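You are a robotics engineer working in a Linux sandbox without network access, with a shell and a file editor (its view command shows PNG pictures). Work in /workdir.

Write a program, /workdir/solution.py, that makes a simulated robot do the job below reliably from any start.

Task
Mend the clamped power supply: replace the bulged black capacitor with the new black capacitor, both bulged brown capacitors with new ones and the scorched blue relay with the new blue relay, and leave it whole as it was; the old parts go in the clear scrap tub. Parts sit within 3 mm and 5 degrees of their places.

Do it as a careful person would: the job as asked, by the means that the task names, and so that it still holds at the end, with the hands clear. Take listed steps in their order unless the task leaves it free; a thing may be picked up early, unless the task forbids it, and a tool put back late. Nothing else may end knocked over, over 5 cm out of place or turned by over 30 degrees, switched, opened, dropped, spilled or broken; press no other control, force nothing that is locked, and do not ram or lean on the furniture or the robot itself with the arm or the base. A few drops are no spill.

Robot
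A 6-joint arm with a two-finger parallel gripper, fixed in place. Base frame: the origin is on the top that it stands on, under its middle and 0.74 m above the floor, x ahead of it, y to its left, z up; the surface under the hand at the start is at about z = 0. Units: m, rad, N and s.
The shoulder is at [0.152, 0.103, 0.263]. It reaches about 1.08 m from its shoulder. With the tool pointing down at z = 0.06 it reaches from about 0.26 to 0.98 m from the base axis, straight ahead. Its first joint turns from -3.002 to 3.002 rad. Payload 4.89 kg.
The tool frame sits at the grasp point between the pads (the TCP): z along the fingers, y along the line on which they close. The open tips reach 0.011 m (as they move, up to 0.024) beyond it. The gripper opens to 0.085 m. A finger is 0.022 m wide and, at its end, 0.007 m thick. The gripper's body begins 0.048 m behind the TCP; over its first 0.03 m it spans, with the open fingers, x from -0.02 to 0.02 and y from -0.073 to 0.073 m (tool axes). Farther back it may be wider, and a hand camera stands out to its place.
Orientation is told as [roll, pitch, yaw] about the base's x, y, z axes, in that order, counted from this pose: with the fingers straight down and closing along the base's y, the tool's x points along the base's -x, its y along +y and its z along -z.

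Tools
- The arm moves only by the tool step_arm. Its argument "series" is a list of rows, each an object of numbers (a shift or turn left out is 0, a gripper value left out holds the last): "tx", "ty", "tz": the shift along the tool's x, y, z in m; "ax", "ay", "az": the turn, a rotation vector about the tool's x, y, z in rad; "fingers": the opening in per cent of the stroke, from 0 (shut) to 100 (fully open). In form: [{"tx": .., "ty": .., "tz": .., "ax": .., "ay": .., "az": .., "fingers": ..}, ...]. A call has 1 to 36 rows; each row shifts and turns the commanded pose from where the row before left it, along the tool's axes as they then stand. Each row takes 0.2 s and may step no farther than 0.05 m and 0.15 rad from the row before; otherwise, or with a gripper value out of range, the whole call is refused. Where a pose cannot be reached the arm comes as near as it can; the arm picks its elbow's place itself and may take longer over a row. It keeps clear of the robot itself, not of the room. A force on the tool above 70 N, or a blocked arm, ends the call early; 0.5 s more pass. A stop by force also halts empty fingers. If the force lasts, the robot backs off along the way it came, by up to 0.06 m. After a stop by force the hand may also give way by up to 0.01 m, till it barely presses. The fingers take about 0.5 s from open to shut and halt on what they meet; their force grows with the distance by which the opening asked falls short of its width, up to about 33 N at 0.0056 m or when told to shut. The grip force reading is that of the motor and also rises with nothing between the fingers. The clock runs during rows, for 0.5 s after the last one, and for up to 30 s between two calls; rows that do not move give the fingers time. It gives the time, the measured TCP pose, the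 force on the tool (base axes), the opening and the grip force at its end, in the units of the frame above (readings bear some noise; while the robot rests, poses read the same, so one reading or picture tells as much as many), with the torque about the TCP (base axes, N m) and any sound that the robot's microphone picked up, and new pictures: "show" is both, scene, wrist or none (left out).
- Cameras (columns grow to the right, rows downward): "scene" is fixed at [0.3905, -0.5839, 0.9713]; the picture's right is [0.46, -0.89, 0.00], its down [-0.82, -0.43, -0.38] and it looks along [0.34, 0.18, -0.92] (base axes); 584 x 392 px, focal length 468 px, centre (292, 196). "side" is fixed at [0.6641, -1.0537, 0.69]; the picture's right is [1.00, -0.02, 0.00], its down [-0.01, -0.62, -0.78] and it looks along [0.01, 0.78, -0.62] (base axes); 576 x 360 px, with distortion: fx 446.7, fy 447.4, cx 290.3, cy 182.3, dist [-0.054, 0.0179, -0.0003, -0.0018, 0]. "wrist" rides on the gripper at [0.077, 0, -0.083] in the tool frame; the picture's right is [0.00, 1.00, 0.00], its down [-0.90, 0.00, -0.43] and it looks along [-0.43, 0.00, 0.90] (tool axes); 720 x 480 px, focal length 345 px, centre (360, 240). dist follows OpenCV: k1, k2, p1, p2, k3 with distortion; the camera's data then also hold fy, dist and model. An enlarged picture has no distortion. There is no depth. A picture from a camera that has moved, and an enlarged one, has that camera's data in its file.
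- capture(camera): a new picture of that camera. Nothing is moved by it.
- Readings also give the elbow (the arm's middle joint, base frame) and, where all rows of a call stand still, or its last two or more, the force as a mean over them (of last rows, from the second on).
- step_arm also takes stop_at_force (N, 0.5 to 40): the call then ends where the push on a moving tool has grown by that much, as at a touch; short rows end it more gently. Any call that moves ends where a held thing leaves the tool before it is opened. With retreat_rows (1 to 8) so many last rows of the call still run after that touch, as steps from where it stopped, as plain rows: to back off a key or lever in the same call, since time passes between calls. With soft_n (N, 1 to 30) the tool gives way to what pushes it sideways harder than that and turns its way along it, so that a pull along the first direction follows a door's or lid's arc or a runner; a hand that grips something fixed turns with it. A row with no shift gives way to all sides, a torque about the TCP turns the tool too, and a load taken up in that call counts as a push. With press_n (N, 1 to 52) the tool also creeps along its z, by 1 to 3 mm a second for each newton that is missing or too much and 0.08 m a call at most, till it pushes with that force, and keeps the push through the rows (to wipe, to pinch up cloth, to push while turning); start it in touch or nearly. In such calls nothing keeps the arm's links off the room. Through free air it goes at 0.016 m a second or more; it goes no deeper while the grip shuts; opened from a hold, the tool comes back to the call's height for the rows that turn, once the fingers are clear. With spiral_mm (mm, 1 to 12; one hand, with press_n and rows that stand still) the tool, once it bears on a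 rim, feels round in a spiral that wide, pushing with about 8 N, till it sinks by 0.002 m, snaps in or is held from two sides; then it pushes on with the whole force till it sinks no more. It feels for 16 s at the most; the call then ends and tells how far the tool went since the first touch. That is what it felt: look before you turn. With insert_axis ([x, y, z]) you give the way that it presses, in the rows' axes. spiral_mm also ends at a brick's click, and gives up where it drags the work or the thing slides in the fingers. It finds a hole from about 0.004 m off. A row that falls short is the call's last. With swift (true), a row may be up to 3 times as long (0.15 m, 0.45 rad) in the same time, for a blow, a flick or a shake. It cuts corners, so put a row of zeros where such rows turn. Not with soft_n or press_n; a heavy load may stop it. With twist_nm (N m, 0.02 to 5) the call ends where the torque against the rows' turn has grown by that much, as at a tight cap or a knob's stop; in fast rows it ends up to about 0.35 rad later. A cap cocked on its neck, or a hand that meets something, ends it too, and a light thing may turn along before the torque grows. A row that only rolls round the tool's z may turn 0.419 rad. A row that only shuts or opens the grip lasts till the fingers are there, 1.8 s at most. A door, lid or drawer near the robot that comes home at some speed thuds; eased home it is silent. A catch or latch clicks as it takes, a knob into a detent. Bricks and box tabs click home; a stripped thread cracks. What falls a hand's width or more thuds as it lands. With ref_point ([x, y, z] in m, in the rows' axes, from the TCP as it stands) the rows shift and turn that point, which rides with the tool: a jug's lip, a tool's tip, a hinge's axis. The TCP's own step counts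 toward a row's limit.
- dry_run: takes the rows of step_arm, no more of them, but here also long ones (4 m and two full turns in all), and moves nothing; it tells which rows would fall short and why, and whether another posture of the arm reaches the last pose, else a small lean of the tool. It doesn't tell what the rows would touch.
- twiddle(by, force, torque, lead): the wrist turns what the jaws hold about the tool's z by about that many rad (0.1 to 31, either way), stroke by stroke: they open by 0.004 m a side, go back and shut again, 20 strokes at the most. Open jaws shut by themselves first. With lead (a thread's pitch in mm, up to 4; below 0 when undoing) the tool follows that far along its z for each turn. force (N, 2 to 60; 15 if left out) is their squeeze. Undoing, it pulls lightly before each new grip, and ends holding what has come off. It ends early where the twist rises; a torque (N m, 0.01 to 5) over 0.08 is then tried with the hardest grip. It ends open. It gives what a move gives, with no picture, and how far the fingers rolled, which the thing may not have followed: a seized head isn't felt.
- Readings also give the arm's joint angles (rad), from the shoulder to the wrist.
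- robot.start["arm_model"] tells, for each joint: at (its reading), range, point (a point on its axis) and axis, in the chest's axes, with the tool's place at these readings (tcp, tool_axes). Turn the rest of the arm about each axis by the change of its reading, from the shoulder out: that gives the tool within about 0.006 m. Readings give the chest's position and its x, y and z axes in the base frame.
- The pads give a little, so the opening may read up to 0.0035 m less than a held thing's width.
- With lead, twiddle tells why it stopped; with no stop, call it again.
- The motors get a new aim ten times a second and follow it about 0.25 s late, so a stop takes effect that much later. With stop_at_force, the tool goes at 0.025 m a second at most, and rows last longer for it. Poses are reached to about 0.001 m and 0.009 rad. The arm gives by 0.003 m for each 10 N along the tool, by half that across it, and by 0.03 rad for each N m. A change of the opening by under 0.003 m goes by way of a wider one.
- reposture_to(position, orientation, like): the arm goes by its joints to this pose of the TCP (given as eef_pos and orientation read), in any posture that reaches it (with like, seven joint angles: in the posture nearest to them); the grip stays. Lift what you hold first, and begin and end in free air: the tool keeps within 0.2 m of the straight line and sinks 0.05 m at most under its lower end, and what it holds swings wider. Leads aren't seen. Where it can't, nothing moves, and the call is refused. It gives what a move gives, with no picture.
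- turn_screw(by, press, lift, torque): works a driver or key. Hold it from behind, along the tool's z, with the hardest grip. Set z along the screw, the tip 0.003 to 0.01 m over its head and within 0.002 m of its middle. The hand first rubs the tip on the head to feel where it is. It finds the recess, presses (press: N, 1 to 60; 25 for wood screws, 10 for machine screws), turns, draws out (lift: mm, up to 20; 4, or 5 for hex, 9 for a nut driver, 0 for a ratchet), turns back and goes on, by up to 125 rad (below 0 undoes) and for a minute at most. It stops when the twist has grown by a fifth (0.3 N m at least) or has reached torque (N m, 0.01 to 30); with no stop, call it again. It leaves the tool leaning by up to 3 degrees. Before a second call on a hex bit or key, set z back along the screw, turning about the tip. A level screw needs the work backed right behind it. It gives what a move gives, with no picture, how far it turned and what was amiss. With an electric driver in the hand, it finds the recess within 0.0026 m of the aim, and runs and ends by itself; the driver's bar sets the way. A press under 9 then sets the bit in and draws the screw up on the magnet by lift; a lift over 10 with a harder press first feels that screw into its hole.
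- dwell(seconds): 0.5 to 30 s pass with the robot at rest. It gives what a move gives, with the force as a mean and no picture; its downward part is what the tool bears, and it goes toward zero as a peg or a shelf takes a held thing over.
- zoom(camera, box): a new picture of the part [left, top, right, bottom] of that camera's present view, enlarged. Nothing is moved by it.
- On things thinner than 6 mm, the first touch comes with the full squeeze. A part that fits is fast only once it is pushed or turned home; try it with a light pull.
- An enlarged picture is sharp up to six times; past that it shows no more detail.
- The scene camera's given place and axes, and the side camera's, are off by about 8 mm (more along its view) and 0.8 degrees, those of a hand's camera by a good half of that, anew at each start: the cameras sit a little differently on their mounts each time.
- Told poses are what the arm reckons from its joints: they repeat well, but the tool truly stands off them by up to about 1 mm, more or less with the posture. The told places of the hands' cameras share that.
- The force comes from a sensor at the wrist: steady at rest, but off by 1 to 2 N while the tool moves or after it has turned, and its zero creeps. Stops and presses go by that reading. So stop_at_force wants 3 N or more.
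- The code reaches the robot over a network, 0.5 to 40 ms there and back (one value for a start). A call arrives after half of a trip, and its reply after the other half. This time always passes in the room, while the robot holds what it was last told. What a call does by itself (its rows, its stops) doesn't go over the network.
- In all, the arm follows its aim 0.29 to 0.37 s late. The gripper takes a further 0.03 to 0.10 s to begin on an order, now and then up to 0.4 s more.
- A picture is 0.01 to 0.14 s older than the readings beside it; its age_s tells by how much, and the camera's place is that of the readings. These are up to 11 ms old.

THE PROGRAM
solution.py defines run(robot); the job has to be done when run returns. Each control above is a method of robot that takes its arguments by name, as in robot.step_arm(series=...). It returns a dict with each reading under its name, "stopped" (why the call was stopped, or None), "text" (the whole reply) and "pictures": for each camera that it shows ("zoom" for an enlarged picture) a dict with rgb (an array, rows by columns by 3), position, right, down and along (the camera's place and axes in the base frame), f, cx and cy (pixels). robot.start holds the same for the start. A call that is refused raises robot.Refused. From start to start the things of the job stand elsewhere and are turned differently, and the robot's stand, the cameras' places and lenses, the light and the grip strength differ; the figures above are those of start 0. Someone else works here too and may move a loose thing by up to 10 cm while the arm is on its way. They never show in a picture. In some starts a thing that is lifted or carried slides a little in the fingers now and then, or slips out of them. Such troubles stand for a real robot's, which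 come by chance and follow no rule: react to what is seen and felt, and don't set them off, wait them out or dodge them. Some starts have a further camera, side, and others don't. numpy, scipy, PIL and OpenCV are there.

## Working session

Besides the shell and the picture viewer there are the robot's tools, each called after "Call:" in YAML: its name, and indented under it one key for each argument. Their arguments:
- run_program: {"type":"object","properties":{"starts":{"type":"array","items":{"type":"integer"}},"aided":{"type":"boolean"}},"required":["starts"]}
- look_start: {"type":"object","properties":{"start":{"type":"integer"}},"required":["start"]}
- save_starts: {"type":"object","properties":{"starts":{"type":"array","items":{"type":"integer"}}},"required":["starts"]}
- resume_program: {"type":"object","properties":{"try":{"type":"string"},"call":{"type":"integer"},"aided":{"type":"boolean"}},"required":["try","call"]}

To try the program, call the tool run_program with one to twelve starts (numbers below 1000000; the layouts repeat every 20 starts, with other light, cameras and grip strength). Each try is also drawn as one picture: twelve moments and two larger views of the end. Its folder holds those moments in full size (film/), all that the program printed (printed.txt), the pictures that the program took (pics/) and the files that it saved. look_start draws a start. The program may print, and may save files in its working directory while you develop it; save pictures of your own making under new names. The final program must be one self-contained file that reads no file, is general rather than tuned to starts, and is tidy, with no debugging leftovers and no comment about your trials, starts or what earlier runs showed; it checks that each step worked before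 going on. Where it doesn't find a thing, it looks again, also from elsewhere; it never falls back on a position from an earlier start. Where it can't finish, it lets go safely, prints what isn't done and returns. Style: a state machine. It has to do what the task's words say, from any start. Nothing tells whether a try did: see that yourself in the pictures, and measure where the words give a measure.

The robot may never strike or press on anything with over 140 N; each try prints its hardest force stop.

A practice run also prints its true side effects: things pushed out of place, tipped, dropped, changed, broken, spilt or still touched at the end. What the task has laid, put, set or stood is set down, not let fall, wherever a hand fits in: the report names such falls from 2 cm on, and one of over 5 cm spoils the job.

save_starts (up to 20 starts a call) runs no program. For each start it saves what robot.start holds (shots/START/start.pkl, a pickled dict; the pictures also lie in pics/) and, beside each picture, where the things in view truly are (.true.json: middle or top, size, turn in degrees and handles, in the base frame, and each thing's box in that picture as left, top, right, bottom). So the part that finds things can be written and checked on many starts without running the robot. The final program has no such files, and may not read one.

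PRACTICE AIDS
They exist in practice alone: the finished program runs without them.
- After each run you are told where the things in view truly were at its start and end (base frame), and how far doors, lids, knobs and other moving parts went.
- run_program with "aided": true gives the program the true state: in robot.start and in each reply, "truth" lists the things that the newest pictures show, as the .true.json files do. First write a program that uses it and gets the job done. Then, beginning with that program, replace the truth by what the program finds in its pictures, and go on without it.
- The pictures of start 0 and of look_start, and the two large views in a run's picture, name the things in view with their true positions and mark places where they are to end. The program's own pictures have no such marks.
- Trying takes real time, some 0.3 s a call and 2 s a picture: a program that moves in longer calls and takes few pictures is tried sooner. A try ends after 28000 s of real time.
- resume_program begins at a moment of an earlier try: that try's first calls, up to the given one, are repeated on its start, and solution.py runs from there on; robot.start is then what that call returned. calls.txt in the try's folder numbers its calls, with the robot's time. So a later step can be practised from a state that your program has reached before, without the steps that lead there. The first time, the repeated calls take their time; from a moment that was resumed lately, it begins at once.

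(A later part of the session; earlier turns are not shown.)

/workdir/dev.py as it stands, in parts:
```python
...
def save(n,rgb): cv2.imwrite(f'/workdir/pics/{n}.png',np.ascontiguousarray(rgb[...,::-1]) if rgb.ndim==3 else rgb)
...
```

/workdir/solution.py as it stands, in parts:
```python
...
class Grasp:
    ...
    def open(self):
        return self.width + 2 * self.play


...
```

Call:
run_program:
  starts: [1210,1231,1252,1273,1294,1315,1336,1357,1378,1399]

```text
start 1210: the program ran to its end; ended at 361 s after 215 calls; force stops 0; side effects: none; picture: runs/020_start1210/film.png
truly, at the start (base frame, m): new black capacitor middle [0.712, -0.576, 0.021], turned -33.0 degrees; new brown capacitor middle [0.906, -0.58, 0.018], turned 28.0 degrees; new brown capacitor middle [0.698, -0.248, 0.011], turned 16.0 degrees; new blue relay middle [0.617, -0.515, 0.015], turned 146.0 degrees; bulged black capacitor middle [0.56, -0.274, 0.045], turned -45.0 degrees; bulged brown capacitor middle [0.628, -0.35, 0.042], turned -45.0 degrees; bulged brown capacitor middle [0.651, -0.374, 0.042], turned -45.0 degrees; scorched blue relay middle [0.592, -0.32, 0.04], turned -45.0 degrees; tub top [0.884, -0.381, 0.004], turned -45.0 degrees; white spacer middle [0.413, -0.158, 0.02], turned -45.0 degrees
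truly, at the end (base frame, m): new black capacitor middle [0.56, -0.274, 0.045], turned -45.0 degrees; new brown capacitor middle [0.651, -0.374, 0.042], turned -45.0 degrees; new brown capacitor middle [0.628, -0.351, 0.042], turned -45.0 degrees; new blue relay middle [0.592, -0.32, 0.04], turned -44.0 degrees; bulged black capacitor middle [0.917, -0.41, 0.025], turned -75.0 degrees; bulged brown capacitor middle [0.89, -0.385, 0.022], turned -60.0 degrees; bulged brown capacitor middle [0.866, -0.36, 0.022], turned -60.0 degrees; scorched blue relay middle [0.857, -0.393, 0.019], turned -135.0 degrees; tub top [0.884, -0.382, 0.004], turned -45.0 degrees; new parts block middle [0.782, -0.484, 0.007], turned -45.0 degrees; black knob middle [0.472, -0.09, 0.022], turned -45.0 degrees; clear scrap tub middle [0.884, -0.382, 0.023], turned -45.0 degrees; black knob middle [0.435, -0.053, 0.022], turned -45.0 degrees; black heat sink middle [0.535, -0.026, 0.026], turned -45.0 degrees; small parts block middle [0.435, -0.053, 0.01], turned -45.0 degrees; blue filter capacitor middle [0.499, 0.011, 0.026], turned -45.0 degrees
The power supply is mended.

start 1231: the program ran to its end; ended at 264 s after 166 calls; force stops 0; side effects: none; picture: runs/020_start1231/film.png
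truly, at the start (base frame, m): new black capacitor middle [0.795, -0.559, 0.021], turned -94.0 degrees; new brown capacitor middle [0.628, -0.536, 0.018], turned 66.0 degrees; new brown capacitor middle [0.641, -0.486, 0.018], turned -17.0 degrees; new blue relay middle [0.898, -0.453, 0.015], turned -36.0 degrees; bulged black capacitor middle [0.525, -0.239, 0.045], turned -45.0 degrees; bulged brown capacitor middle [0.593, -0.315, 0.042], turned -45.0 degrees; bulged brown capacitor middle [0.616, -0.339, 0.042], turned -45.0 degrees; scorched blue relay middle [0.556, -0.285, 0.04], turned -45.0 degrees; tub top [0.849, -0.346, 0.004], turned -45.0 degrees; white spacer middle [0.377, -0.123, 0.02], turned -45.0 degrees; white spacer middle [0.35, -0.095, 0.02], turned -45.0 degrees; white spacer middle [0.322, -0.068, 0.02], turned -45.0 degrees; wing nut middle [0.404, -0.086, 0.023], turned -45.0 degrees; white spacer middle [0.295, -0.04, 0.02], turned -45.0 degrees; brass thumb nut middle [0.368, -0.049, 0.021], turned -45.0 degrees
truly, at the end (base frame, m): new black capacitor middle [0.525, -0.239, 0.045], turned -45.0 degrees; new brown capacitor middle [0.616, -0.339, 0.042], turned -45.0 degrees; new brown capacitor middle [0.593, -0.315, 0.042], turned -45.0 degrees; new blue relay middle [0.556, -0.285, 0.04], turned -45.0 degrees; bulged black capacitor middle [0.885, -0.37, 0.025], turned -45.0 degrees; bulged brown capacitor middle [0.858, -0.345, 0.022], turned -45.0 degrees; bulged brown capacitor middle [0.851, -0.378, 0.022], turned 44.0 degrees; scorched blue relay middle [0.837, -0.315, 0.019], turned -45.0 degrees; tub top [0.849, -0.346, 0.004], turned -45.0 degrees; new parts block middle [0.746, -0.449, 0.007], turned -45.0 degrees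; wing nut middle [0.404, -0.086, 0.023], turned -45.0 degrees; black knob middle [0.436, -0.054, 0.022], turned -45.0 degrees; clear scrap tub middle [0.849, -0.346, 0.023], turned -45.0 degrees; black knob middle [0.4, -0.018, 0.022], turned -45.0 degrees; black heat sink middle [0.5, 0.009, 0.026], turned -45.0 degrees; small parts block middle [0.4, -0.018, 0.01], turned -45.0 degrees
The power supply is mended.

start 1252: the program ran to its end; ended at 364 s after 206 calls; force stops 0; side effects: none; picture: runs/020_start1252/film.png
truly, at the start (base frame, m): new black capacitor middle [0.706, -0.555, 0.021], turned 35.0 degrees; new brown capacitor middle [0.554, -0.507, 0.018], turned 22.0 degrees; new brown capacitor middle [0.642, -0.468, 0.018], turned -92.0 degrees; new blue relay middle [0.758, -0.354, 0.015], turned 178.0 degrees; bulged black capacitor middle [0.56, -0.274, 0.045], turned -45.0 degrees; bulged brown capacitor middle [0.628, -0.351, 0.042], turned -45.0 degrees; bulged brown capacitor middle [0.651, -0.374, 0.042], turned -45.0 degrees; scorched blue relay middle [0.592, -0.32, 0.04], turned -45.0 degrees; tub top [0.884, -0.382, 0.004], turned -45.0 degrees
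truly, at the end (base frame, m): new black capacitor middle [0.56, -0.274, 0.045], turned -45.0 degrees; new brown capacitor middle [0.651, -0.374, 0.042], turned -45.0 degrees; new brown capacitor middle [0.628, -0.351, 0.042], turned -45.0 degrees; new blue relay middle [0.592, -0.32, 0.04], turned -45.0 degrees; bulged black capacitor middle [0.916, -0.411, 0.025], turned -75.0 degrees; bulged brown capacitor middle [0.891, -0.386, 0.022], turned -60.0 degrees; bulged brown capacitor middle [0.874, -0.36, 0.022], turned -60.0 degrees; scorched blue relay middle [0.856, -0.394, 0.019], turned -135.0 degrees; tub top [0.884, -0.382, 0.004], turned -45.0 degrees; new parts block middle [0.781, -0.484, 0.007], turned -45.0 degrees; wing nut middle [0.44, -0.122, 0.023], turned -45.0 degrees; black knob middle [0.472, -0.09, 0.022], turned -45.0 degrees; clear scrap tub middle [0.884, -0.382, 0.023], turned -45.0 degrees; brass thumb nut middle [0.403, -0.085, 0.021], turned -45.0 degrees; orange blade fuse middle [0.494, -0.049, 0.017], turned -45.0 degrees; white spacer middle [0.357, -0.103, 0.02], turned -45.0 degrees
take: the new black capacitor is not seen where it was
The power supply is mended.

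start 1273: the program ran to its end; ended at 358 s after 198 calls; force stops 0; side effects: none; picture: runs/020_start1273/film.png
truly, at the start (base frame, m): new black capacitor middle [1.085, 0.248, 0.021], turned -97.0 degrees; new brown capacitor middle [0.758, 0.09, 0.018], turned 59.0 degrees; new brown capacitor middle [1.004, 0.216, 0.018], turned -73.0 degrees; new blue relay middle [0.66, 0.386, 0.015], turned -177.0 degrees; bulged black capacitor middle [0.59, 0.202, 0.045], turned 0.0 degrees; bulged brown capacitor middle [0.692, 0.196, 0.042], turned 0.0 degrees; bulged brown capacitor middle [0.725, 0.196, 0.042], turned 0.0 degrees; scorched blue relay middle [0.645, 0.192, 0.04], turned 0.0 degrees; tub top [0.895, 0.355, 0.004], turned 0.0 degrees; blue filter capacitor middle [0.293, 0.36, 0.026], turned 0.0 degrees; leaflet middle [0.095, 0.574, 0.133], turned 0.0 degrees; blue filter capacitor middle [0.345, 0.36, 0.026], turned 0.0 degrees; red tone card middle [0.306, 0.315, 0.025], turned 0.0 degrees; black heat sink middle [0.397, 0.36, 0.026], turned 0.0 degrees; red knob middle [0.293, 0.27, 0.022], turned 0.0 degrees; orange blade fuse middle [0.384, 0.315, 0.017], turned 0.0 degrees
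truly, at the end (base frame, m): new black capacitor middle [0.59, 0.202, 0.045], turned 0.0 degrees; new brown capacitor middle [0.692, 0.196, 0.042], turned 0.0 degrees; new brown capacitor middle [0.725, 0.196, 0.042], turned 0.0 degrees; new blue relay middle [0.645, 0.192, 0.04], turned 0.0 degrees; bulged black capacitor middle [0.938, 0.357, 0.025], turned -31.0 degrees; bulged brown capacitor middle [0.903, 0.358, 0.022], turned -15.0 degrees; bulged brown capacitor middle [0.883, 0.388, 0.022], turned 75.0 degrees; scorched blue relay middle [0.861, 0.352, 0.019], turned 0.0 degrees; tub top [0.895, 0.355, 0.004], turned 0.0 degrees; new parts block middle [0.895, 0.21, 0.007], turned 0.0 degrees; white spacer middle [0.403, 0.18, 0.02], turned 0.0 degrees; wing nut middle [0.397, 0.225, 0.023], turned 0.0 degrees; white spacer middle [0.364, 0.18, 0.02], turned 0.0 degrees; black knob middle [0.397, 0.27, 0.022], turned 0.0 degrees; clear scrap tub middle [0.895, 0.355, 0.023], turned 0.0 degrees; brass thumb nut middle [0.345, 0.225, 0.021], turned 0.0 degrees
The power supply is mended.

start 1294: the program ran to its end; ended at 357 s after 202 calls; force stops 0; side effects: none; picture: runs/020_start1294/film.png
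truly, at the start (base frame, m): new black capacitor middle [0.727, -0.338, 0.015], turned -50.0 degrees; new brown capacitor middle [0.646, -0.355, 0.018], turned -114.0 degrees; new brown capacitor middle [0.607, -0.498, 0.018], turned -142.0 degrees; new blue relay middle [0.82, -0.496, 0.015], turned 59.0 degrees; bulged black capacitor middle [0.489, -0.203, 0.045], turned -45.0 degrees; bulged brown capacitor middle [0.557, -0.28, 0.042], turned -45.0 degrees; bulged brown capacitor middle [0.581, -0.303, 0.042], turned -45.0 degrees; scorched blue relay middle [0.521, -0.249, 0.04], turned -45.0 degrees; tub top [0.817, -0.308, 0.004], turned -47.0 degrees; black heat sink middle [0.465, 0.045, 0.026], turned -45.0 degrees; black knob middle [0.401, -0.019, 0.022], turned -45.0 degrees; orange blade fuse middle [0.424, 0.022, 0.017], turned -45.0 degrees; blue filter capacitor middle [0.428, 0.081, 0.026], turned -45.0 degrees; black knob middle [0.364, 0.018, 0.022], turned -45.0 degrees; red tone card middle [0.368, 0.077, 0.025], turned -45.0 degrees; wing nut middle [0.369, -0.051, 0.023], turned -45.0 degrees
truly, at the end (base frame, m): new black capacitor middle [0.489, -0.203, 0.045], turned -45.0 degrees; new brown capacitor middle [0.557, -0.28, 0.042], turned -45.0 degrees; new brown capacitor middle [0.581, -0.303, 0.042], turned -45.0 degrees; new blue relay middle [0.521, -0.249, 0.04], turned -45.0 degrees; bulged black capacitor middle [0.848, -0.336, 0.025], turned -48.0 degrees; bulged brown capacitor middle [0.827, -0.306, 0.022], turned -48.0 degrees; bulged brown capacitor middle [0.812, -0.344, 0.022], turned -138.0 degrees; scorched blue relay middle [0.807, -0.276, 0.019], turned -48.0 degrees; tub top [0.817, -0.308, 0.004], turned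 -47.0 degrees; new parts block middle [0.71, -0.424, 0.007], turned -50.0 degrees; white spacer middle [0.342, -0.087, 0.02], turned -45.0 degrees; wing nut middle [0.369, -0.051, 0.023], turned -45.0 degrees; white spacer middle [0.314, -0.06, 0.02], turned -45.0 degrees; black knob middle [0.401, -0.019, 0.022], turned -45.0 degrees; clear scrap tub middle [0.817, -0.308, 0.023], turned -47.0 degrees; small parts block middle [0.364, 0.018, 0.01], turned -45.0 degrees
The power supply is mended.

start 1315: the program ran to its end; ended at 388 s after 216 calls; force stops 0; side effects: none; picture: runs/020_start1315/film.png
truly, at the start (base frame, m): new black capacitor middle [0.492, -0.218, 0.015], turned 55.0 degrees; new brown capacitor middle [0.598, -0.467, 0.018], turned 143.0 degrees; new brown capacitor middle [0.832, -0.589, 0.018], turned 32.0 degrees; new blue relay middle [0.663, -0.49, 0.015], turned -57.0 degrees; bulged black capacitor middle [0.56, -0.274, 0.045], turned -45.0 degrees; bulged brown capacitor middle [0.628, -0.351, 0.042], turned -45.0 degrees; bulged brown capacitor middle [0.651, -0.374, 0.042], turned -45.0 degrees; scorched blue relay middle [0.592, -0.32, 0.04], turned -45.0 degrees; tub top [0.884, -0.382, 0.004], turned -45.0 degrees; white spacer middle [0.413, -0.158, 0.02], turned -45.0 degrees; wing nut middle [0.44, -0.122, 0.023], turned -45.0 degrees; white spacer middle [0.385, -0.13, 0.02], turned -45.0 degrees; black knob middle [0.472, -0.09, 0.022], turned -45.0 degrees; brass thumb nut middle [0.403, -0.085, 0.021], turned -45.0 degrees; white spacer middle [0.357, -0.103, 0.02], turned -45.0 degrees; black knob middle [0.435, -0.053, 0.022], turned -45.0 degrees
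truly, at the end (base frame, m): new black capacitor middle [0.56, -0.274, 0.045], turned -45.0 degrees; new brown capacitor middle [0.628, -0.351, 0.042], turned -45.0 degrees; new brown capacitor middle [0.651, -0.374, 0.042], turned -45.0 degrees; new blue relay middle [0.592, -0.32, 0.04], turned -45.0 degrees; bulged black capacitor middle [0.917, -0.411, 0.025], turned -78.0 degrees; bulged brown capacitor middle [0.891, -0.386, 0.022], turned -58.0 degrees; bulged brown capacitor middle [0.866, -0.361, 0.022], turned -58.0 degrees; scorched blue relay middle [0.857, -0.394, 0.019], turned -135.0 degrees; tub top [0.884, -0.382, 0.004], turned -45.0 degrees; new parts block middle [0.781, -0.484, 0.007], turned -45.0 degrees; black knob middle [0.472, -0.09, 0.022], turned -45.0 degrees; clear scrap tub middle [0.884, -0.382, 0.023], turned -45.0 degrees; black knob middle [0.435, -0.053, 0.022], turned -45.0 degrees; black heat sink middle [0.535, -0.026, 0.026], turned -45.0 degrees; small parts block middle [0.435, -0.053, 0.01], turned -45.0 degrees; leaflet middle [0.891, -0.121, 0.133], turned -39.0 degrees
restage: the new black capacitor slipped out
The power supply is mended.

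start 1336: the program ran to its end; ended at 282 s after 165 calls; force stops 0; side effects: none; picture: runs/020_start1336/film.png
truly, at the start (base frame, m): new black capacitor middle [0.509, -0.374, 0.021], turned -175.0 degrees; new brown capacitor middle [0.447, -0.358, 0.018], turned -134.0 degrees; new brown capacitor middle [0.606, -0.487, 0.018], turned -160.0 degrees; new blue relay middle [0.858, -0.426, 0.015], turned 104.0 degrees; bulged black capacitor middle [0.454, -0.168, 0.045], turned -45.0 degrees; bulged brown capacitor middle [0.522, -0.245, 0.042], turned -45.0 degrees; bulged brown capacitor middle [0.545, -0.268, 0.042], turned -45.0 degrees; scorched blue relay middle [0.486, -0.214, 0.04], turned -45.0 degrees; tub top [0.778, -0.276, 0.004], turned -45.0 degrees; new parts block middle [0.675, -0.378, 0.007], turned -45.0 degrees; clear scrap tub middle [0.778, -0.276, 0.023], turned -45.0 degrees
truly, at the end (base frame, m): new black capacitor middle [0.454, -0.168, 0.045], turned -45.0 degrees; new brown capacitor middle [0.522, -0.245, 0.042], turned -45.0 degrees; new brown capacitor middle [0.545, -0.268, 0.042], turned -45.0 degrees; new blue relay middle [0.486, -0.214, 0.04], turned -45.0 degrees; bulged black capacitor middle [0.815, -0.301, 0.025], turned -45.0 degrees; bulged brown capacitor middle [0.789, -0.274, 0.022], turned -46.0 degrees; bulged brown capacitor middle [0.776, -0.312, 0.022], turned -127.0 degrees; scorched blue relay middle [0.767, -0.245, 0.019], turned -45.0 degrees; tub top [0.778, -0.276, 0.004], turned -45.0 degrees; new parts block middle [0.675, -0.378, 0.007], turned -45.0 degrees; wing nut middle [0.334, -0.016, 0.023], turned -45.0 degrees; black knob middle [0.366, 0.016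, 0.022], turned -45.0 degrees; clear scrap tub middle [0.778, -0.276, 0.023], turned -45.0 degrees; brass thumb nut middle [0.297, 0.021, 0.021], turned -45.0 degrees; black knob middle [0.329, 0.053, 0.022], turned -45.0 degrees; black heat sink middle [0.429, 0.08, 0.026], turned -45.0 degrees
The power supply is mended.

start 1357: the program ran to its end; ended at 316 s after 180 calls; force stops 0; side effects: none; picture: runs/020_start1357/film.png
truly, at the start (base frame, m): new black capacitor middle [0.713, -0.208, 0.021], turned -148.0 degrees; new brown capacitor middle [0.939, -0.472, 0.018], turned 62.0 degrees; new brown capacitor middle [0.528, -0.422, 0.018], turned 118.0 degrees; new blue relay middle [0.596, -0.424, 0.015], turned 36.0 degrees; bulged black capacitor middle [0.489, -0.203, 0.045], turned -45.0 degrees; bulged brown capacitor middle [0.557, -0.28, 0.042], turned -45.0 degrees; bulged brown capacitor middle [0.581, -0.303, 0.042], turned -45.0 degrees; scorched blue relay middle [0.521, -0.249, 0.04], turned -45.0 degrees; tub top [0.813, -0.311, 0.004], turned -45.0 degrees; black heat sink middle [0.465, 0.045, 0.026], turned -45.0 degrees; blue filter capacitor middle [0.428, 0.081, 0.026], turned -45.0 degrees; orange blade fuse middle [0.424, 0.022, 0.017], turned -45.0 degrees; blue filter capacitor middle [0.391, 0.118, 0.026], turned -45.0 degrees; red tone card middle [0.368, 0.077, 0.025], turned -45.0 degrees; black knob middle [0.401, -0.019, 0.022], turned -45.0 degrees; leaflet middle [0.849, -0.065, 0.133], turned -47.0 degrees
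truly, at the end (base frame, m): new black capacitor middle [0.489, -0.204, 0.045], turned -45.0 degrees; new brown capacitor middle [0.581, -0.303, 0.042], turned -45.0 degrees; new brown capacitor middle [0.557, -0.28, 0.042], turned -45.0 degrees; new blue relay middle [0.521, -0.249, 0.04], turned -45.0 degrees; bulged black capacitor middle [0.85, -0.334, 0.025], turned -45.0 degrees; bulged brown capacitor middle [0.825, -0.308, 0.022], turned -45.0 degrees; bulged brown capacitor middle [0.811, -0.346, 0.022], turned -135.0 degrees; scorched blue relay middle [0.799, -0.283, 0.019], turned -45.0 degrees; tub top [0.813, -0.311, 0.004], turned -45.0 degrees; new parts block middle [0.711, -0.413, 0.007], turned -45.0 degrees; white spacer middle [0.342, -0.087, 0.02], turned -45.0 degrees; wing nut middle [0.369, -0.051, 0.023], turned -45.0 degrees; black knob middle [0.401, -0.019, 0.022], turned -45.0 degrees; clear scrap tub middle [0.813, -0.311, 0.023], turned -45.0 degrees; orange blade fuse middle [0.424, 0.022, 0.017], turned -45.0 degrees; black heat sink middle [0.465, 0.045, 0.026], turned -45.0 degrees
The power supply is mended.

start 1378: the program ran to its end; ended at 342 s after 183 calls; force stops 0; side effects: none; picture: runs/020_start1378/film.png
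truly, at the start (base frame, m): new black capacitor middle [0.447, -0.267, 0.015], turned 145.0 degrees; new brown capacitor middle [0.528, -0.448, 0.018], turned 19.0 degrees; new brown capacitor middle [0.767, -0.508, 0.018], turned 52.0 degrees; new blue relay middle [0.626, -0.5, 0.015], turned -11.0 degrees; bulged black capacitor middle [0.489, -0.204, 0.045], turned -45.0 degrees; bulged brown capacitor middle [0.557, -0.28, 0.042], turned -45.0 degrees; bulged brown capacitor middle [0.581, -0.303, 0.042], turned -45.0 degrees; scorched blue relay middle [0.521, -0.25, 0.04], turned -45.0 degrees; tub top [0.813, -0.311, 0.004], turned -45.0 degrees
truly, at the end (base frame, m): new black capacitor middle [0.489, -0.204, 0.045], turned -45.0 degrees; new brown capacitor middle [0.557, -0.28, 0.042], turned -45.0 degrees; new brown capacitor middle [0.581, -0.303, 0.042], turned -45.0 degrees; new blue relay middle [0.521, -0.25, 0.04], turned -45.0 degrees; bulged black capacitor middle [0.85, -0.336, 0.025], turned -45.0 degrees; bulged brown capacitor middle [0.828, -0.306, 0.022], turned -45.0 degrees; bulged brown capacitor middle [0.811, -0.348, 0.022], turned -135.0 degrees; scorched blue relay middle [0.803, -0.281, 0.019], turned -45.0 degrees; tub top [0.813, -0.311, 0.004], turned -45.0 degrees; new parts block middle [0.711, -0.414, 0.007], turned -45.0 degrees; clear scrap tub middle [0.813, -0.311, 0.023], turned -45.0 degrees; black heat sink middle [0.465, 0.045, 0.026], turned -45.0 degrees; small parts block middle [0.364, 0.018, 0.01], turned -45.0 degrees; leaflet middle [0.776, -0.014, 0.133], turned -47.0 degrees; blue filter capacitor middle [0.428, 0.081, 0.026], turned -45.0 degrees
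The power supply is mended.

start 1399: the program ran to its end; ended at 291 s after 167 calls; force stops 0; side effects: none; picture: runs/020_start1399/film.png
truly, at the start (base frame, m): new black capacitor middle [0.67, -0.51, 0.021], turned -10.0 degrees; new brown capacitor middle [0.558, -0.349, 0.018], turned 46.0 degrees; new brown capacitor middle [0.489, -0.37, 0.018], turned 87.0 degrees; new blue relay middle [0.631, -0.474, 0.015], turned 122.0 degrees; bulged black capacitor middle [0.454, -0.168, 0.045], turned -45.0 degrees; bulged brown capacitor middle [0.522, -0.244, 0.042], turned -45.0 degrees; bulged brown capacitor middle [0.545, -0.268, 0.042], turned -45.0 degrees; scorched blue relay middle [0.486, -0.214, 0.04], turned -45.0 degrees; tub top [0.778, -0.275, 0.004], turned -45.0 degrees; black knob middle [0.366, 0.016, 0.022], turned -45.0 degrees; wing nut middle [0.334, -0.015, 0.023], turned -45.0 degrees; black heat sink middle [0.429, 0.08, 0.026], turned -45.0 degrees; orange blade fuse middle [0.388, 0.057, 0.017], turned -45.0 degrees; white spacer middle [0.307, -0.052, 0.02], turned -45.0 degrees; black knob middle [0.329, 0.053, 0.022], turned -45.0 degrees; brass thumb nut middle [0.297, 0.021, 0.021], turned -45.0 degrees
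truly, at the end (base frame, m): new black capacitor middle [0.454, -0.168, 0.045], turned -45.0 degrees; new brown capacitor middle [0.522, -0.244, 0.042], turned -45.0 degrees; new brown capacitor middle [0.545, -0.268, 0.042], turned -45.0 degrees; new blue relay middle [0.486, -0.214, 0.04], turned -45.0 degrees; bulged black capacitor middle [0.81, -0.305, 0.025], turned -45.0 degrees; bulged brown capacitor middle [0.815, -0.265, 0.022], turned -135.0 degrees; bulged brown capacitor middle [0.776, -0.296, 0.022], turned -46.0 degrees; scorched blue relay middle [0.772, -0.258, 0.019], turned -45.0 degrees; tub top [0.778, -0.276, 0.004], turned -45.0 degrees; new parts block middle [0.675, -0.378, 0.007], turned -45.0 degrees; wing nut middle [0.334, -0.015, 0.023], turned -45.0 degrees; white spacer middle [0.279, -0.024, 0.02], turned -45.0 degrees; black knob middle [0.366, 0.016, 0.022], turned -45.0 degrees; clear scrap tub middle [0.778, -0.276, 0.023], turned -45.0 degrees; brass thumb nut middle [0.297, 0.021, 0.021], turned -45.0 degrees; orange blade fuse middle [0.388, 0.057, 0.017], turned -45.0 degrees
The power supply is mended.
```

View /workdir/runs/020_start1315/film.png

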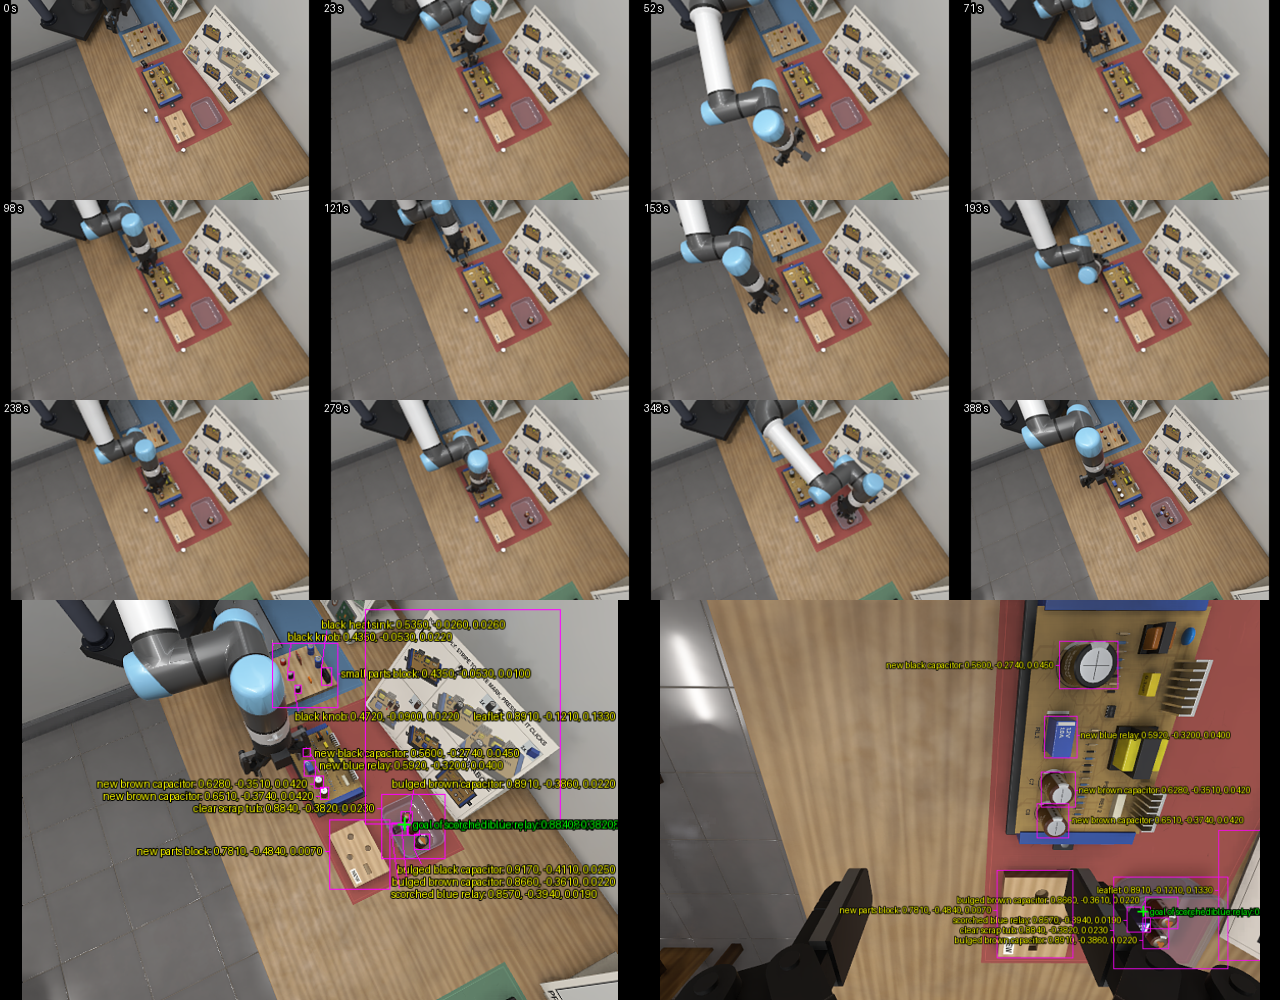

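```bash
cd /workdir && for s in 020_start1315 020_start1252 019_start1105 019_start1147; do echo "== $s"; ls runs/$s; cat runs/$s/printed.txt | tail -5; done; head -5 runs/020_start1315/calls.txt | cut -c1-300
```

```text
== 020_start1315
calls.txt
film
film.png
pics
printed.txt
solution.py
restage: the new black capacitor slipped out
The power supply is mended.
== 020_start1252
calls.txt
film
film.png
pics
printed.txt
solution.py
take: the new black capacitor is not seen where it was
The power supply is mended.
== 019_start1105
calls.txt
film
film.png
pics
printed.txt
solution.py
take: the new black capacitor is not seen where it was
The power supply is mended.
== 019_start1147
calls.txt
film
film.png
pics
printed.txt
solution.py
The power supply is mended.
1 0.9 s step_arm
2 0.9 s capture
3 5.0 s step_arm
4 5.0 s capture
5 10.0 s step_arm
```

```bash
cd /workdir && sed -n 60,125p runs/020_start1315/calls.txt | tr '\n' ';'; echo; ls runs/020_start1315/pics | grep png | tr '\n' ' '; echo; grep -n "def restage" -A62 solution.py
```

```text
60 113.7 s step_arm;61 115.6 s step_arm;62 115.6 s capture;63 121.4 s step_arm;64 121.4 s zoom;65 124.1 s step_arm;66 127.0 s step_arm;67 127.0 s zoom;68 128.1 s step_arm;69 129.5 s step_arm;70 133.1 s step_arm;71 134.4 s step_arm;72 135.2 s step_arm;73 137.7 s step_arm;74 137.7 s capture;75 140.6 s step_arm;76 140.7 s capture;77 143.4 s step_arm;78 143.4 s capture;79 147.5 s step_arm;80 147.5 s capture;81 150.4 s step_arm;82 150.4 s capture;83 153.1 s step_arm;84 153.1 s capture;85 156.8 s step_arm;86 156.8 s zoom;87 159.5 s step_arm;88 159.5 s zoom;89 167.7 s step_arm;90 168.5 s step_arm;91 168.5 s zoom;92 174.2 s step_arm;93 174.2 s zoom;94 183.1 s step_arm;95 183.1 s zoom;96 187.3 s step_arm;97 190.2 s step_arm;98 190.2 s zoom;99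 191.3 s step_arm;100 192.8 s step_arm;101 197.6 s step_arm;102 197.6 s zoom;103 198.7 s step_arm;104 199.9 s step_arm;105 202.3 s step_arm;106 203.3 s step_arm;107 205.2 s step_arm;108 209.3 s step_arm;109 209.3 s zoom;110 211.0 s step_arm;111 213.7 s step_arm;112 213.7 s zoom;113 214.6 s step_arm;114 216.3 s step_arm;115 217.8 s step_arm;116 220.2 s step_arm;117 220.2 s zoom;118 221.2 s step_arm;119 223.7 s step_arm;120 226.0 s step_arm;121 229.0 s step_arm;122 230.0 s step_arm;123 231.9 s step_arm;124 231.9 s zoom;125 234.0 s step_arm;
000_scene.png 000_side.png 000_wrist.png 002_wrist.png 005_wrist.png 007_zoom.png 010_zoom.png 012_zoom.png 014_zoom.png 017_zoom.png 019_zoom.png 022_zoom.png 024_wrist.png 027_wrist.png 029_wrist.png 033_wrist.png 036_wrist.png 038_wrist.png 041_zoom.png 043_zoom.png 046_zoom.png 049_zoom.png 052_zoom.png 054_zoom.png 057_zoom.png 059_zoom.png 062_zoom.png 064_zoom.png 072_wrist.png 078_wrist.png 081_zoom.png 084_zoom.png 093_wrist.png 095_wrist.png 098_wrist.png 100_wrist.png 102_wrist.png 105_wrist.png 107_zoom.png 109_zoom.png 113_zoom.png 115_zoom.png 118_zoom.png 121_zoom.png 126_zoom.png 134_zoom.png 137_zoom.png 143_zoom.png 151_zoom.png 158_wrist.png 164_wrist.png 166_zoom.png 169_zoom.png 175_zoom.png 183_zoom.png 190_wrist.png 195_wrist.png 197_zoom.png 201_zoom.png 206_zoom.png 214_zoom.png 220_wrist.png 226_wrist.png 228_zoom.png 231_zoom.png 236_zoom.png 243_zoom.png 245_zoom.png 247_zoom.png 249_zoom.png 252_zoom.png 
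1415:    def restage(self):
1416-        """Sets the new part down in the open, upright if the hold allows, to take it afresh."""
1417-        part = self.part
1418-        self.restagings += 1
1419-        pose = self.planner.stage(part, self.hold, self.grasp.open)
1420-        if pose is None:
1421-            raise Trouble(f"no place to set the {part.name} down")
1422-        self.travel((pose @ self.hold).shifted(0.03 * UP), rest=2)
1423-        if self.sight_held():
1424-            pose = part.kind.resting(part.kind.levelled(part.pose.R), self.bench.ground(part.middle[None])[0])
1425-            if self.planner.risk(pose @ self.hold, self.grasp.open, self.bench.solids()) is None:
1426-                pose = self.planner.stage(part, self.hold, self.grasp.open) or pose
1427-                self.travel((pose @ self.hold).shifted(0.03 * UP))
1428-            self.go((pose @ self.hold).shifted(0.02 * UP))
1429-        if self.set_down(pose @ self.hold) > 9 * MM:
1430-            self.bench.strangers.append(part.kind.solid(pose))
1431-            raise Trouble("something lies where the part was to stand")
1432-        self.release("loose")
1433-        part.pose = part.kind.resting(pose.R, self.bench.ground(part.middle[None])[0])
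1434-        if self.restagings > 12:
1435-            return self.finish
1436-        return self.choose
1437-
1438-    def insert(self):
1439-        """Feels the new part's pins into its socket and presses it home."""
1440-        part, job = self.part, self.job
1441-        for _ in range(3):
1442-            self.travel((job.seat @ self.hold).shifted(HOVER * UP), rest=2)
1443-            tool = self.sight_socket() @ self.hold
1444-            risk = self.planner.risk(tool, self.grasp.width + 2 * SNUG, self.bench.solids())
1445-            if tool.R[2, 2] > -0.88 or risk is None:
1446-                return self.restage
1447-            if self.press(tool):
1448-                part.pose, job.new = job.seat, part
1449-                self.release("socket", SNUG)
1450-                if "pop" in self.arm.sounds:
1451-                    job.new, part.where = None, "loose"
1452-                    raise Trouble(f"the {part.name} came loose again")
1453-                return self.check
1454-            self.go(self.arm.pose.shifted(HOVER * UP), step=0.012)
1455-        raise Trouble(f"the {part.name} does not go into {job.label}")
1456-
1457-    def check(self):
1458-        """Sees that the part just put in sits in its place."""
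1459-        self.verify(self.job, [self.eye.snap(around(self.part.kind.hull(self.part.pose), 8 * MM))])
1460-        return self.choose
1461-
1462-    def inspect(self):
1463-        """Looks at the whole row of new parts once more."""
1464-        done = [job for job in self.jobs if job.new]
1465-        for job in done:
1466-            for view in self.look(job.new.middle, self.bench.station.R @ [-0.3, -0.5, 1], 0.2, 0.03):
1467-                self.verify(job, [view])
1468-        return self.finish if all(job.new for job in done) else self.choose
1469-
1470-    def recover(self):
1471-        """Gets the hand clear after a setback, and goes on from what is known."""
1472-        if not self.jobs:
1473-            return self.locate
1474-        if self.hold:
1475-            self.go(self.arm.pose.shifted(0.02 * UP))
1476-            return self.scrap if self.part.old and self.setbacks % 3 else self.restage
1477-        if self.grasp and self.arm.width < self.grasp.open:
```

View /workdir/runs/019_start1147/film.png

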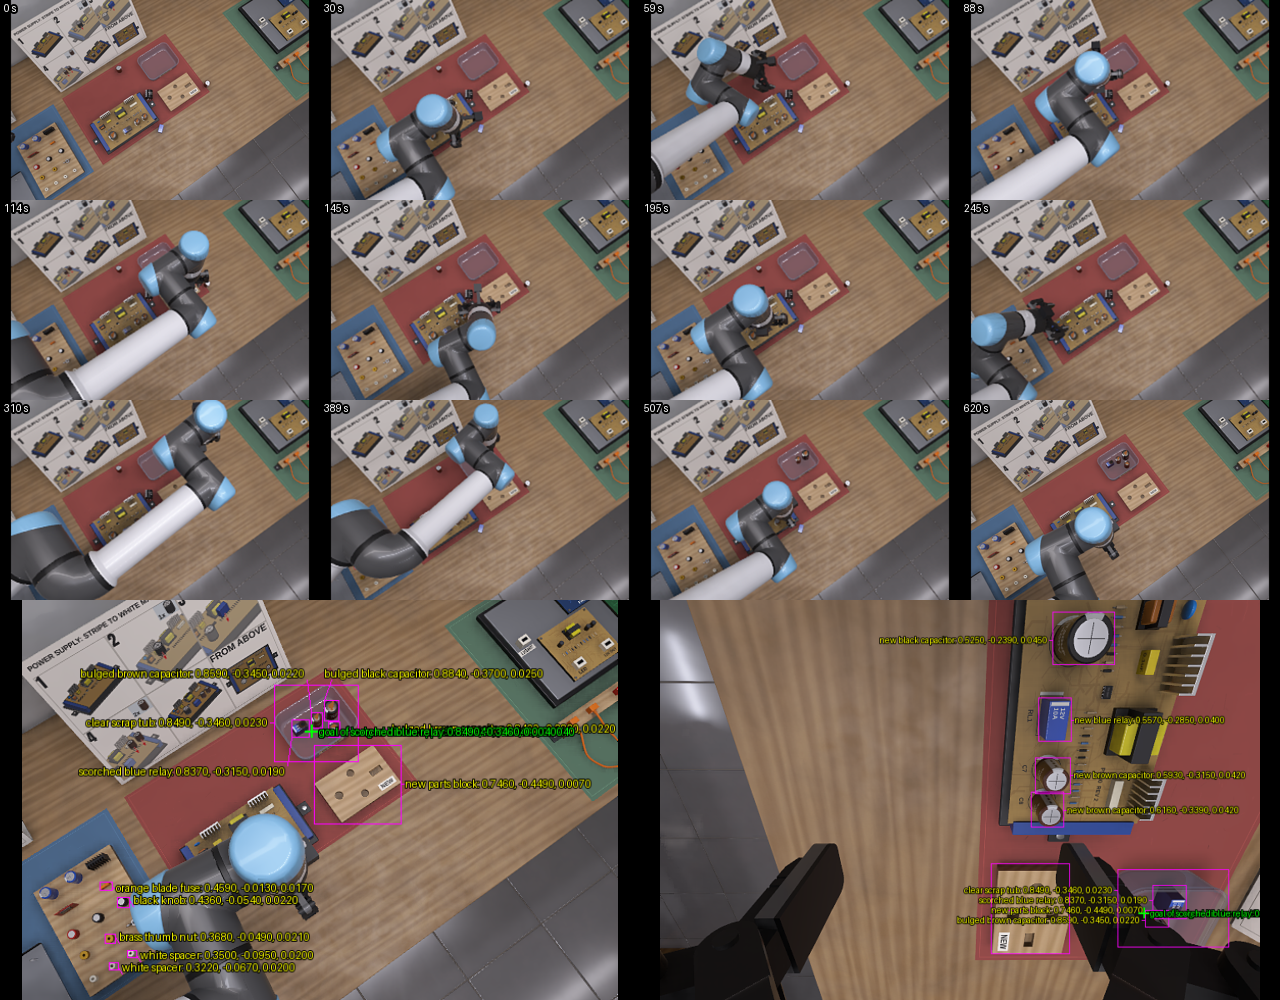

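```bash
cd /workdir && python - <<'E'
from PIL import Image, ImageDraw
d='runs/020_start1315/pics/'
names=['078_wrist','081_zoom','084_zoom','093_wrist','095_wrist','107_zoom']
W,H=480,320
m=Image.new('RGB',(W*3,H*2))
for i,n in enumerate(names):
    im=Image.open(d+n+'.png').convert('RGB'); im.thumbnail((W,H))
    ImageDraw.Draw(im).text((4,4),n,fill=(255,255,0))
    m.paste(im,((i%3)*W,(i//3)*H))
m.save('pics/slip1315.png')
E
cmp solution.py runs/020_start1315/solution.py && cmp solution.py runs/019_start1147/solution.py && echo same; grep -nE "open\(|truth|LOG|pickle|\.save|imwrite|start [0-9]" solution.py; sed -n 1,22p solution.py
```

```text
same
738:    def open(self):
"""Mends the clamped power supply: swaps its three capacitors and its relay.

The job is the state machine `Mender`:

    locate -> calibrate -> survey (-> comb) -> choose -> ... -> inspect -> finish
    choose -> take -> scrap -> choose                  for an old part
    choose -> take -> insert -> check -> choose        for a new part
    choose -> take -> restage -> choose                for a new part that needs another grip

A step that does not work leads to `recover`, and too many of them to `finish`.

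Lengths are in metres and angles in radians.  The station frame has its origin on the bench
under the relay's place, x along the row of parts (away from the black capacitor) and y toward
the instruction card.  A part's frame has its origin in the middle of its top face, z up and
its white stripe toward -x.
"""
import copy
import functools
import itertools
from dataclasses import dataclass, replace

import cv2
```

View /workdir/pics/slip1315.png

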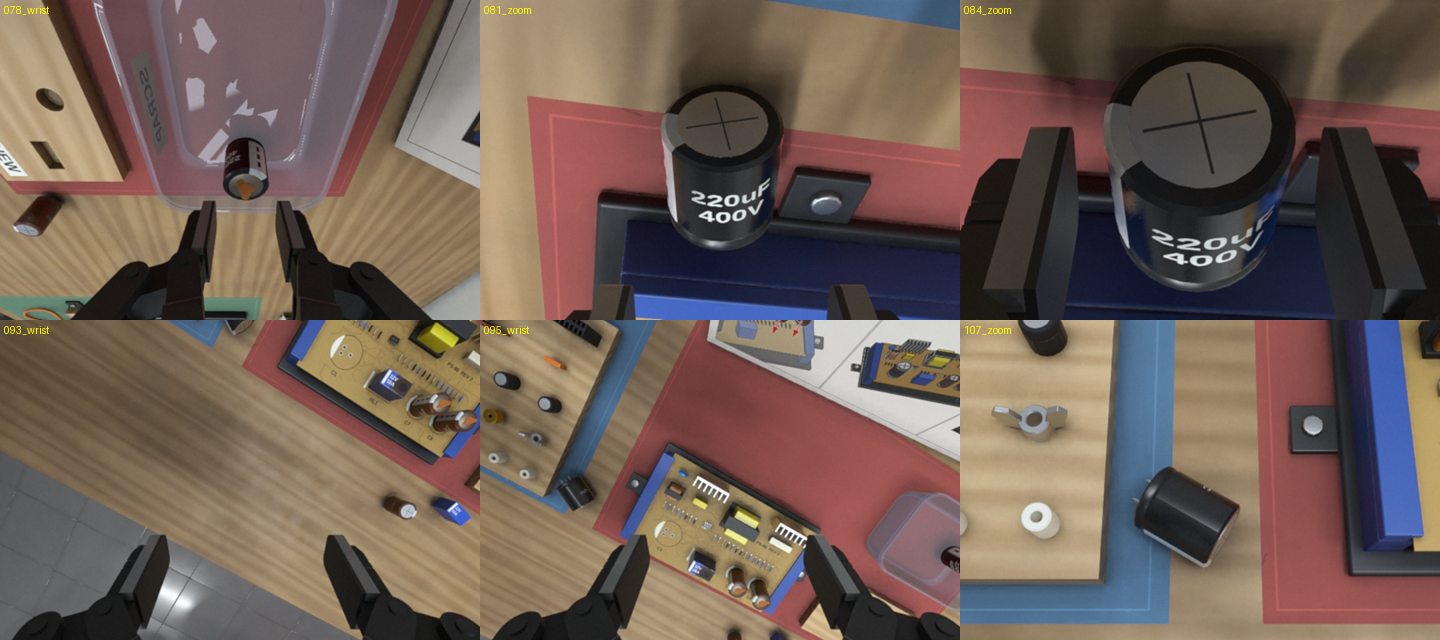

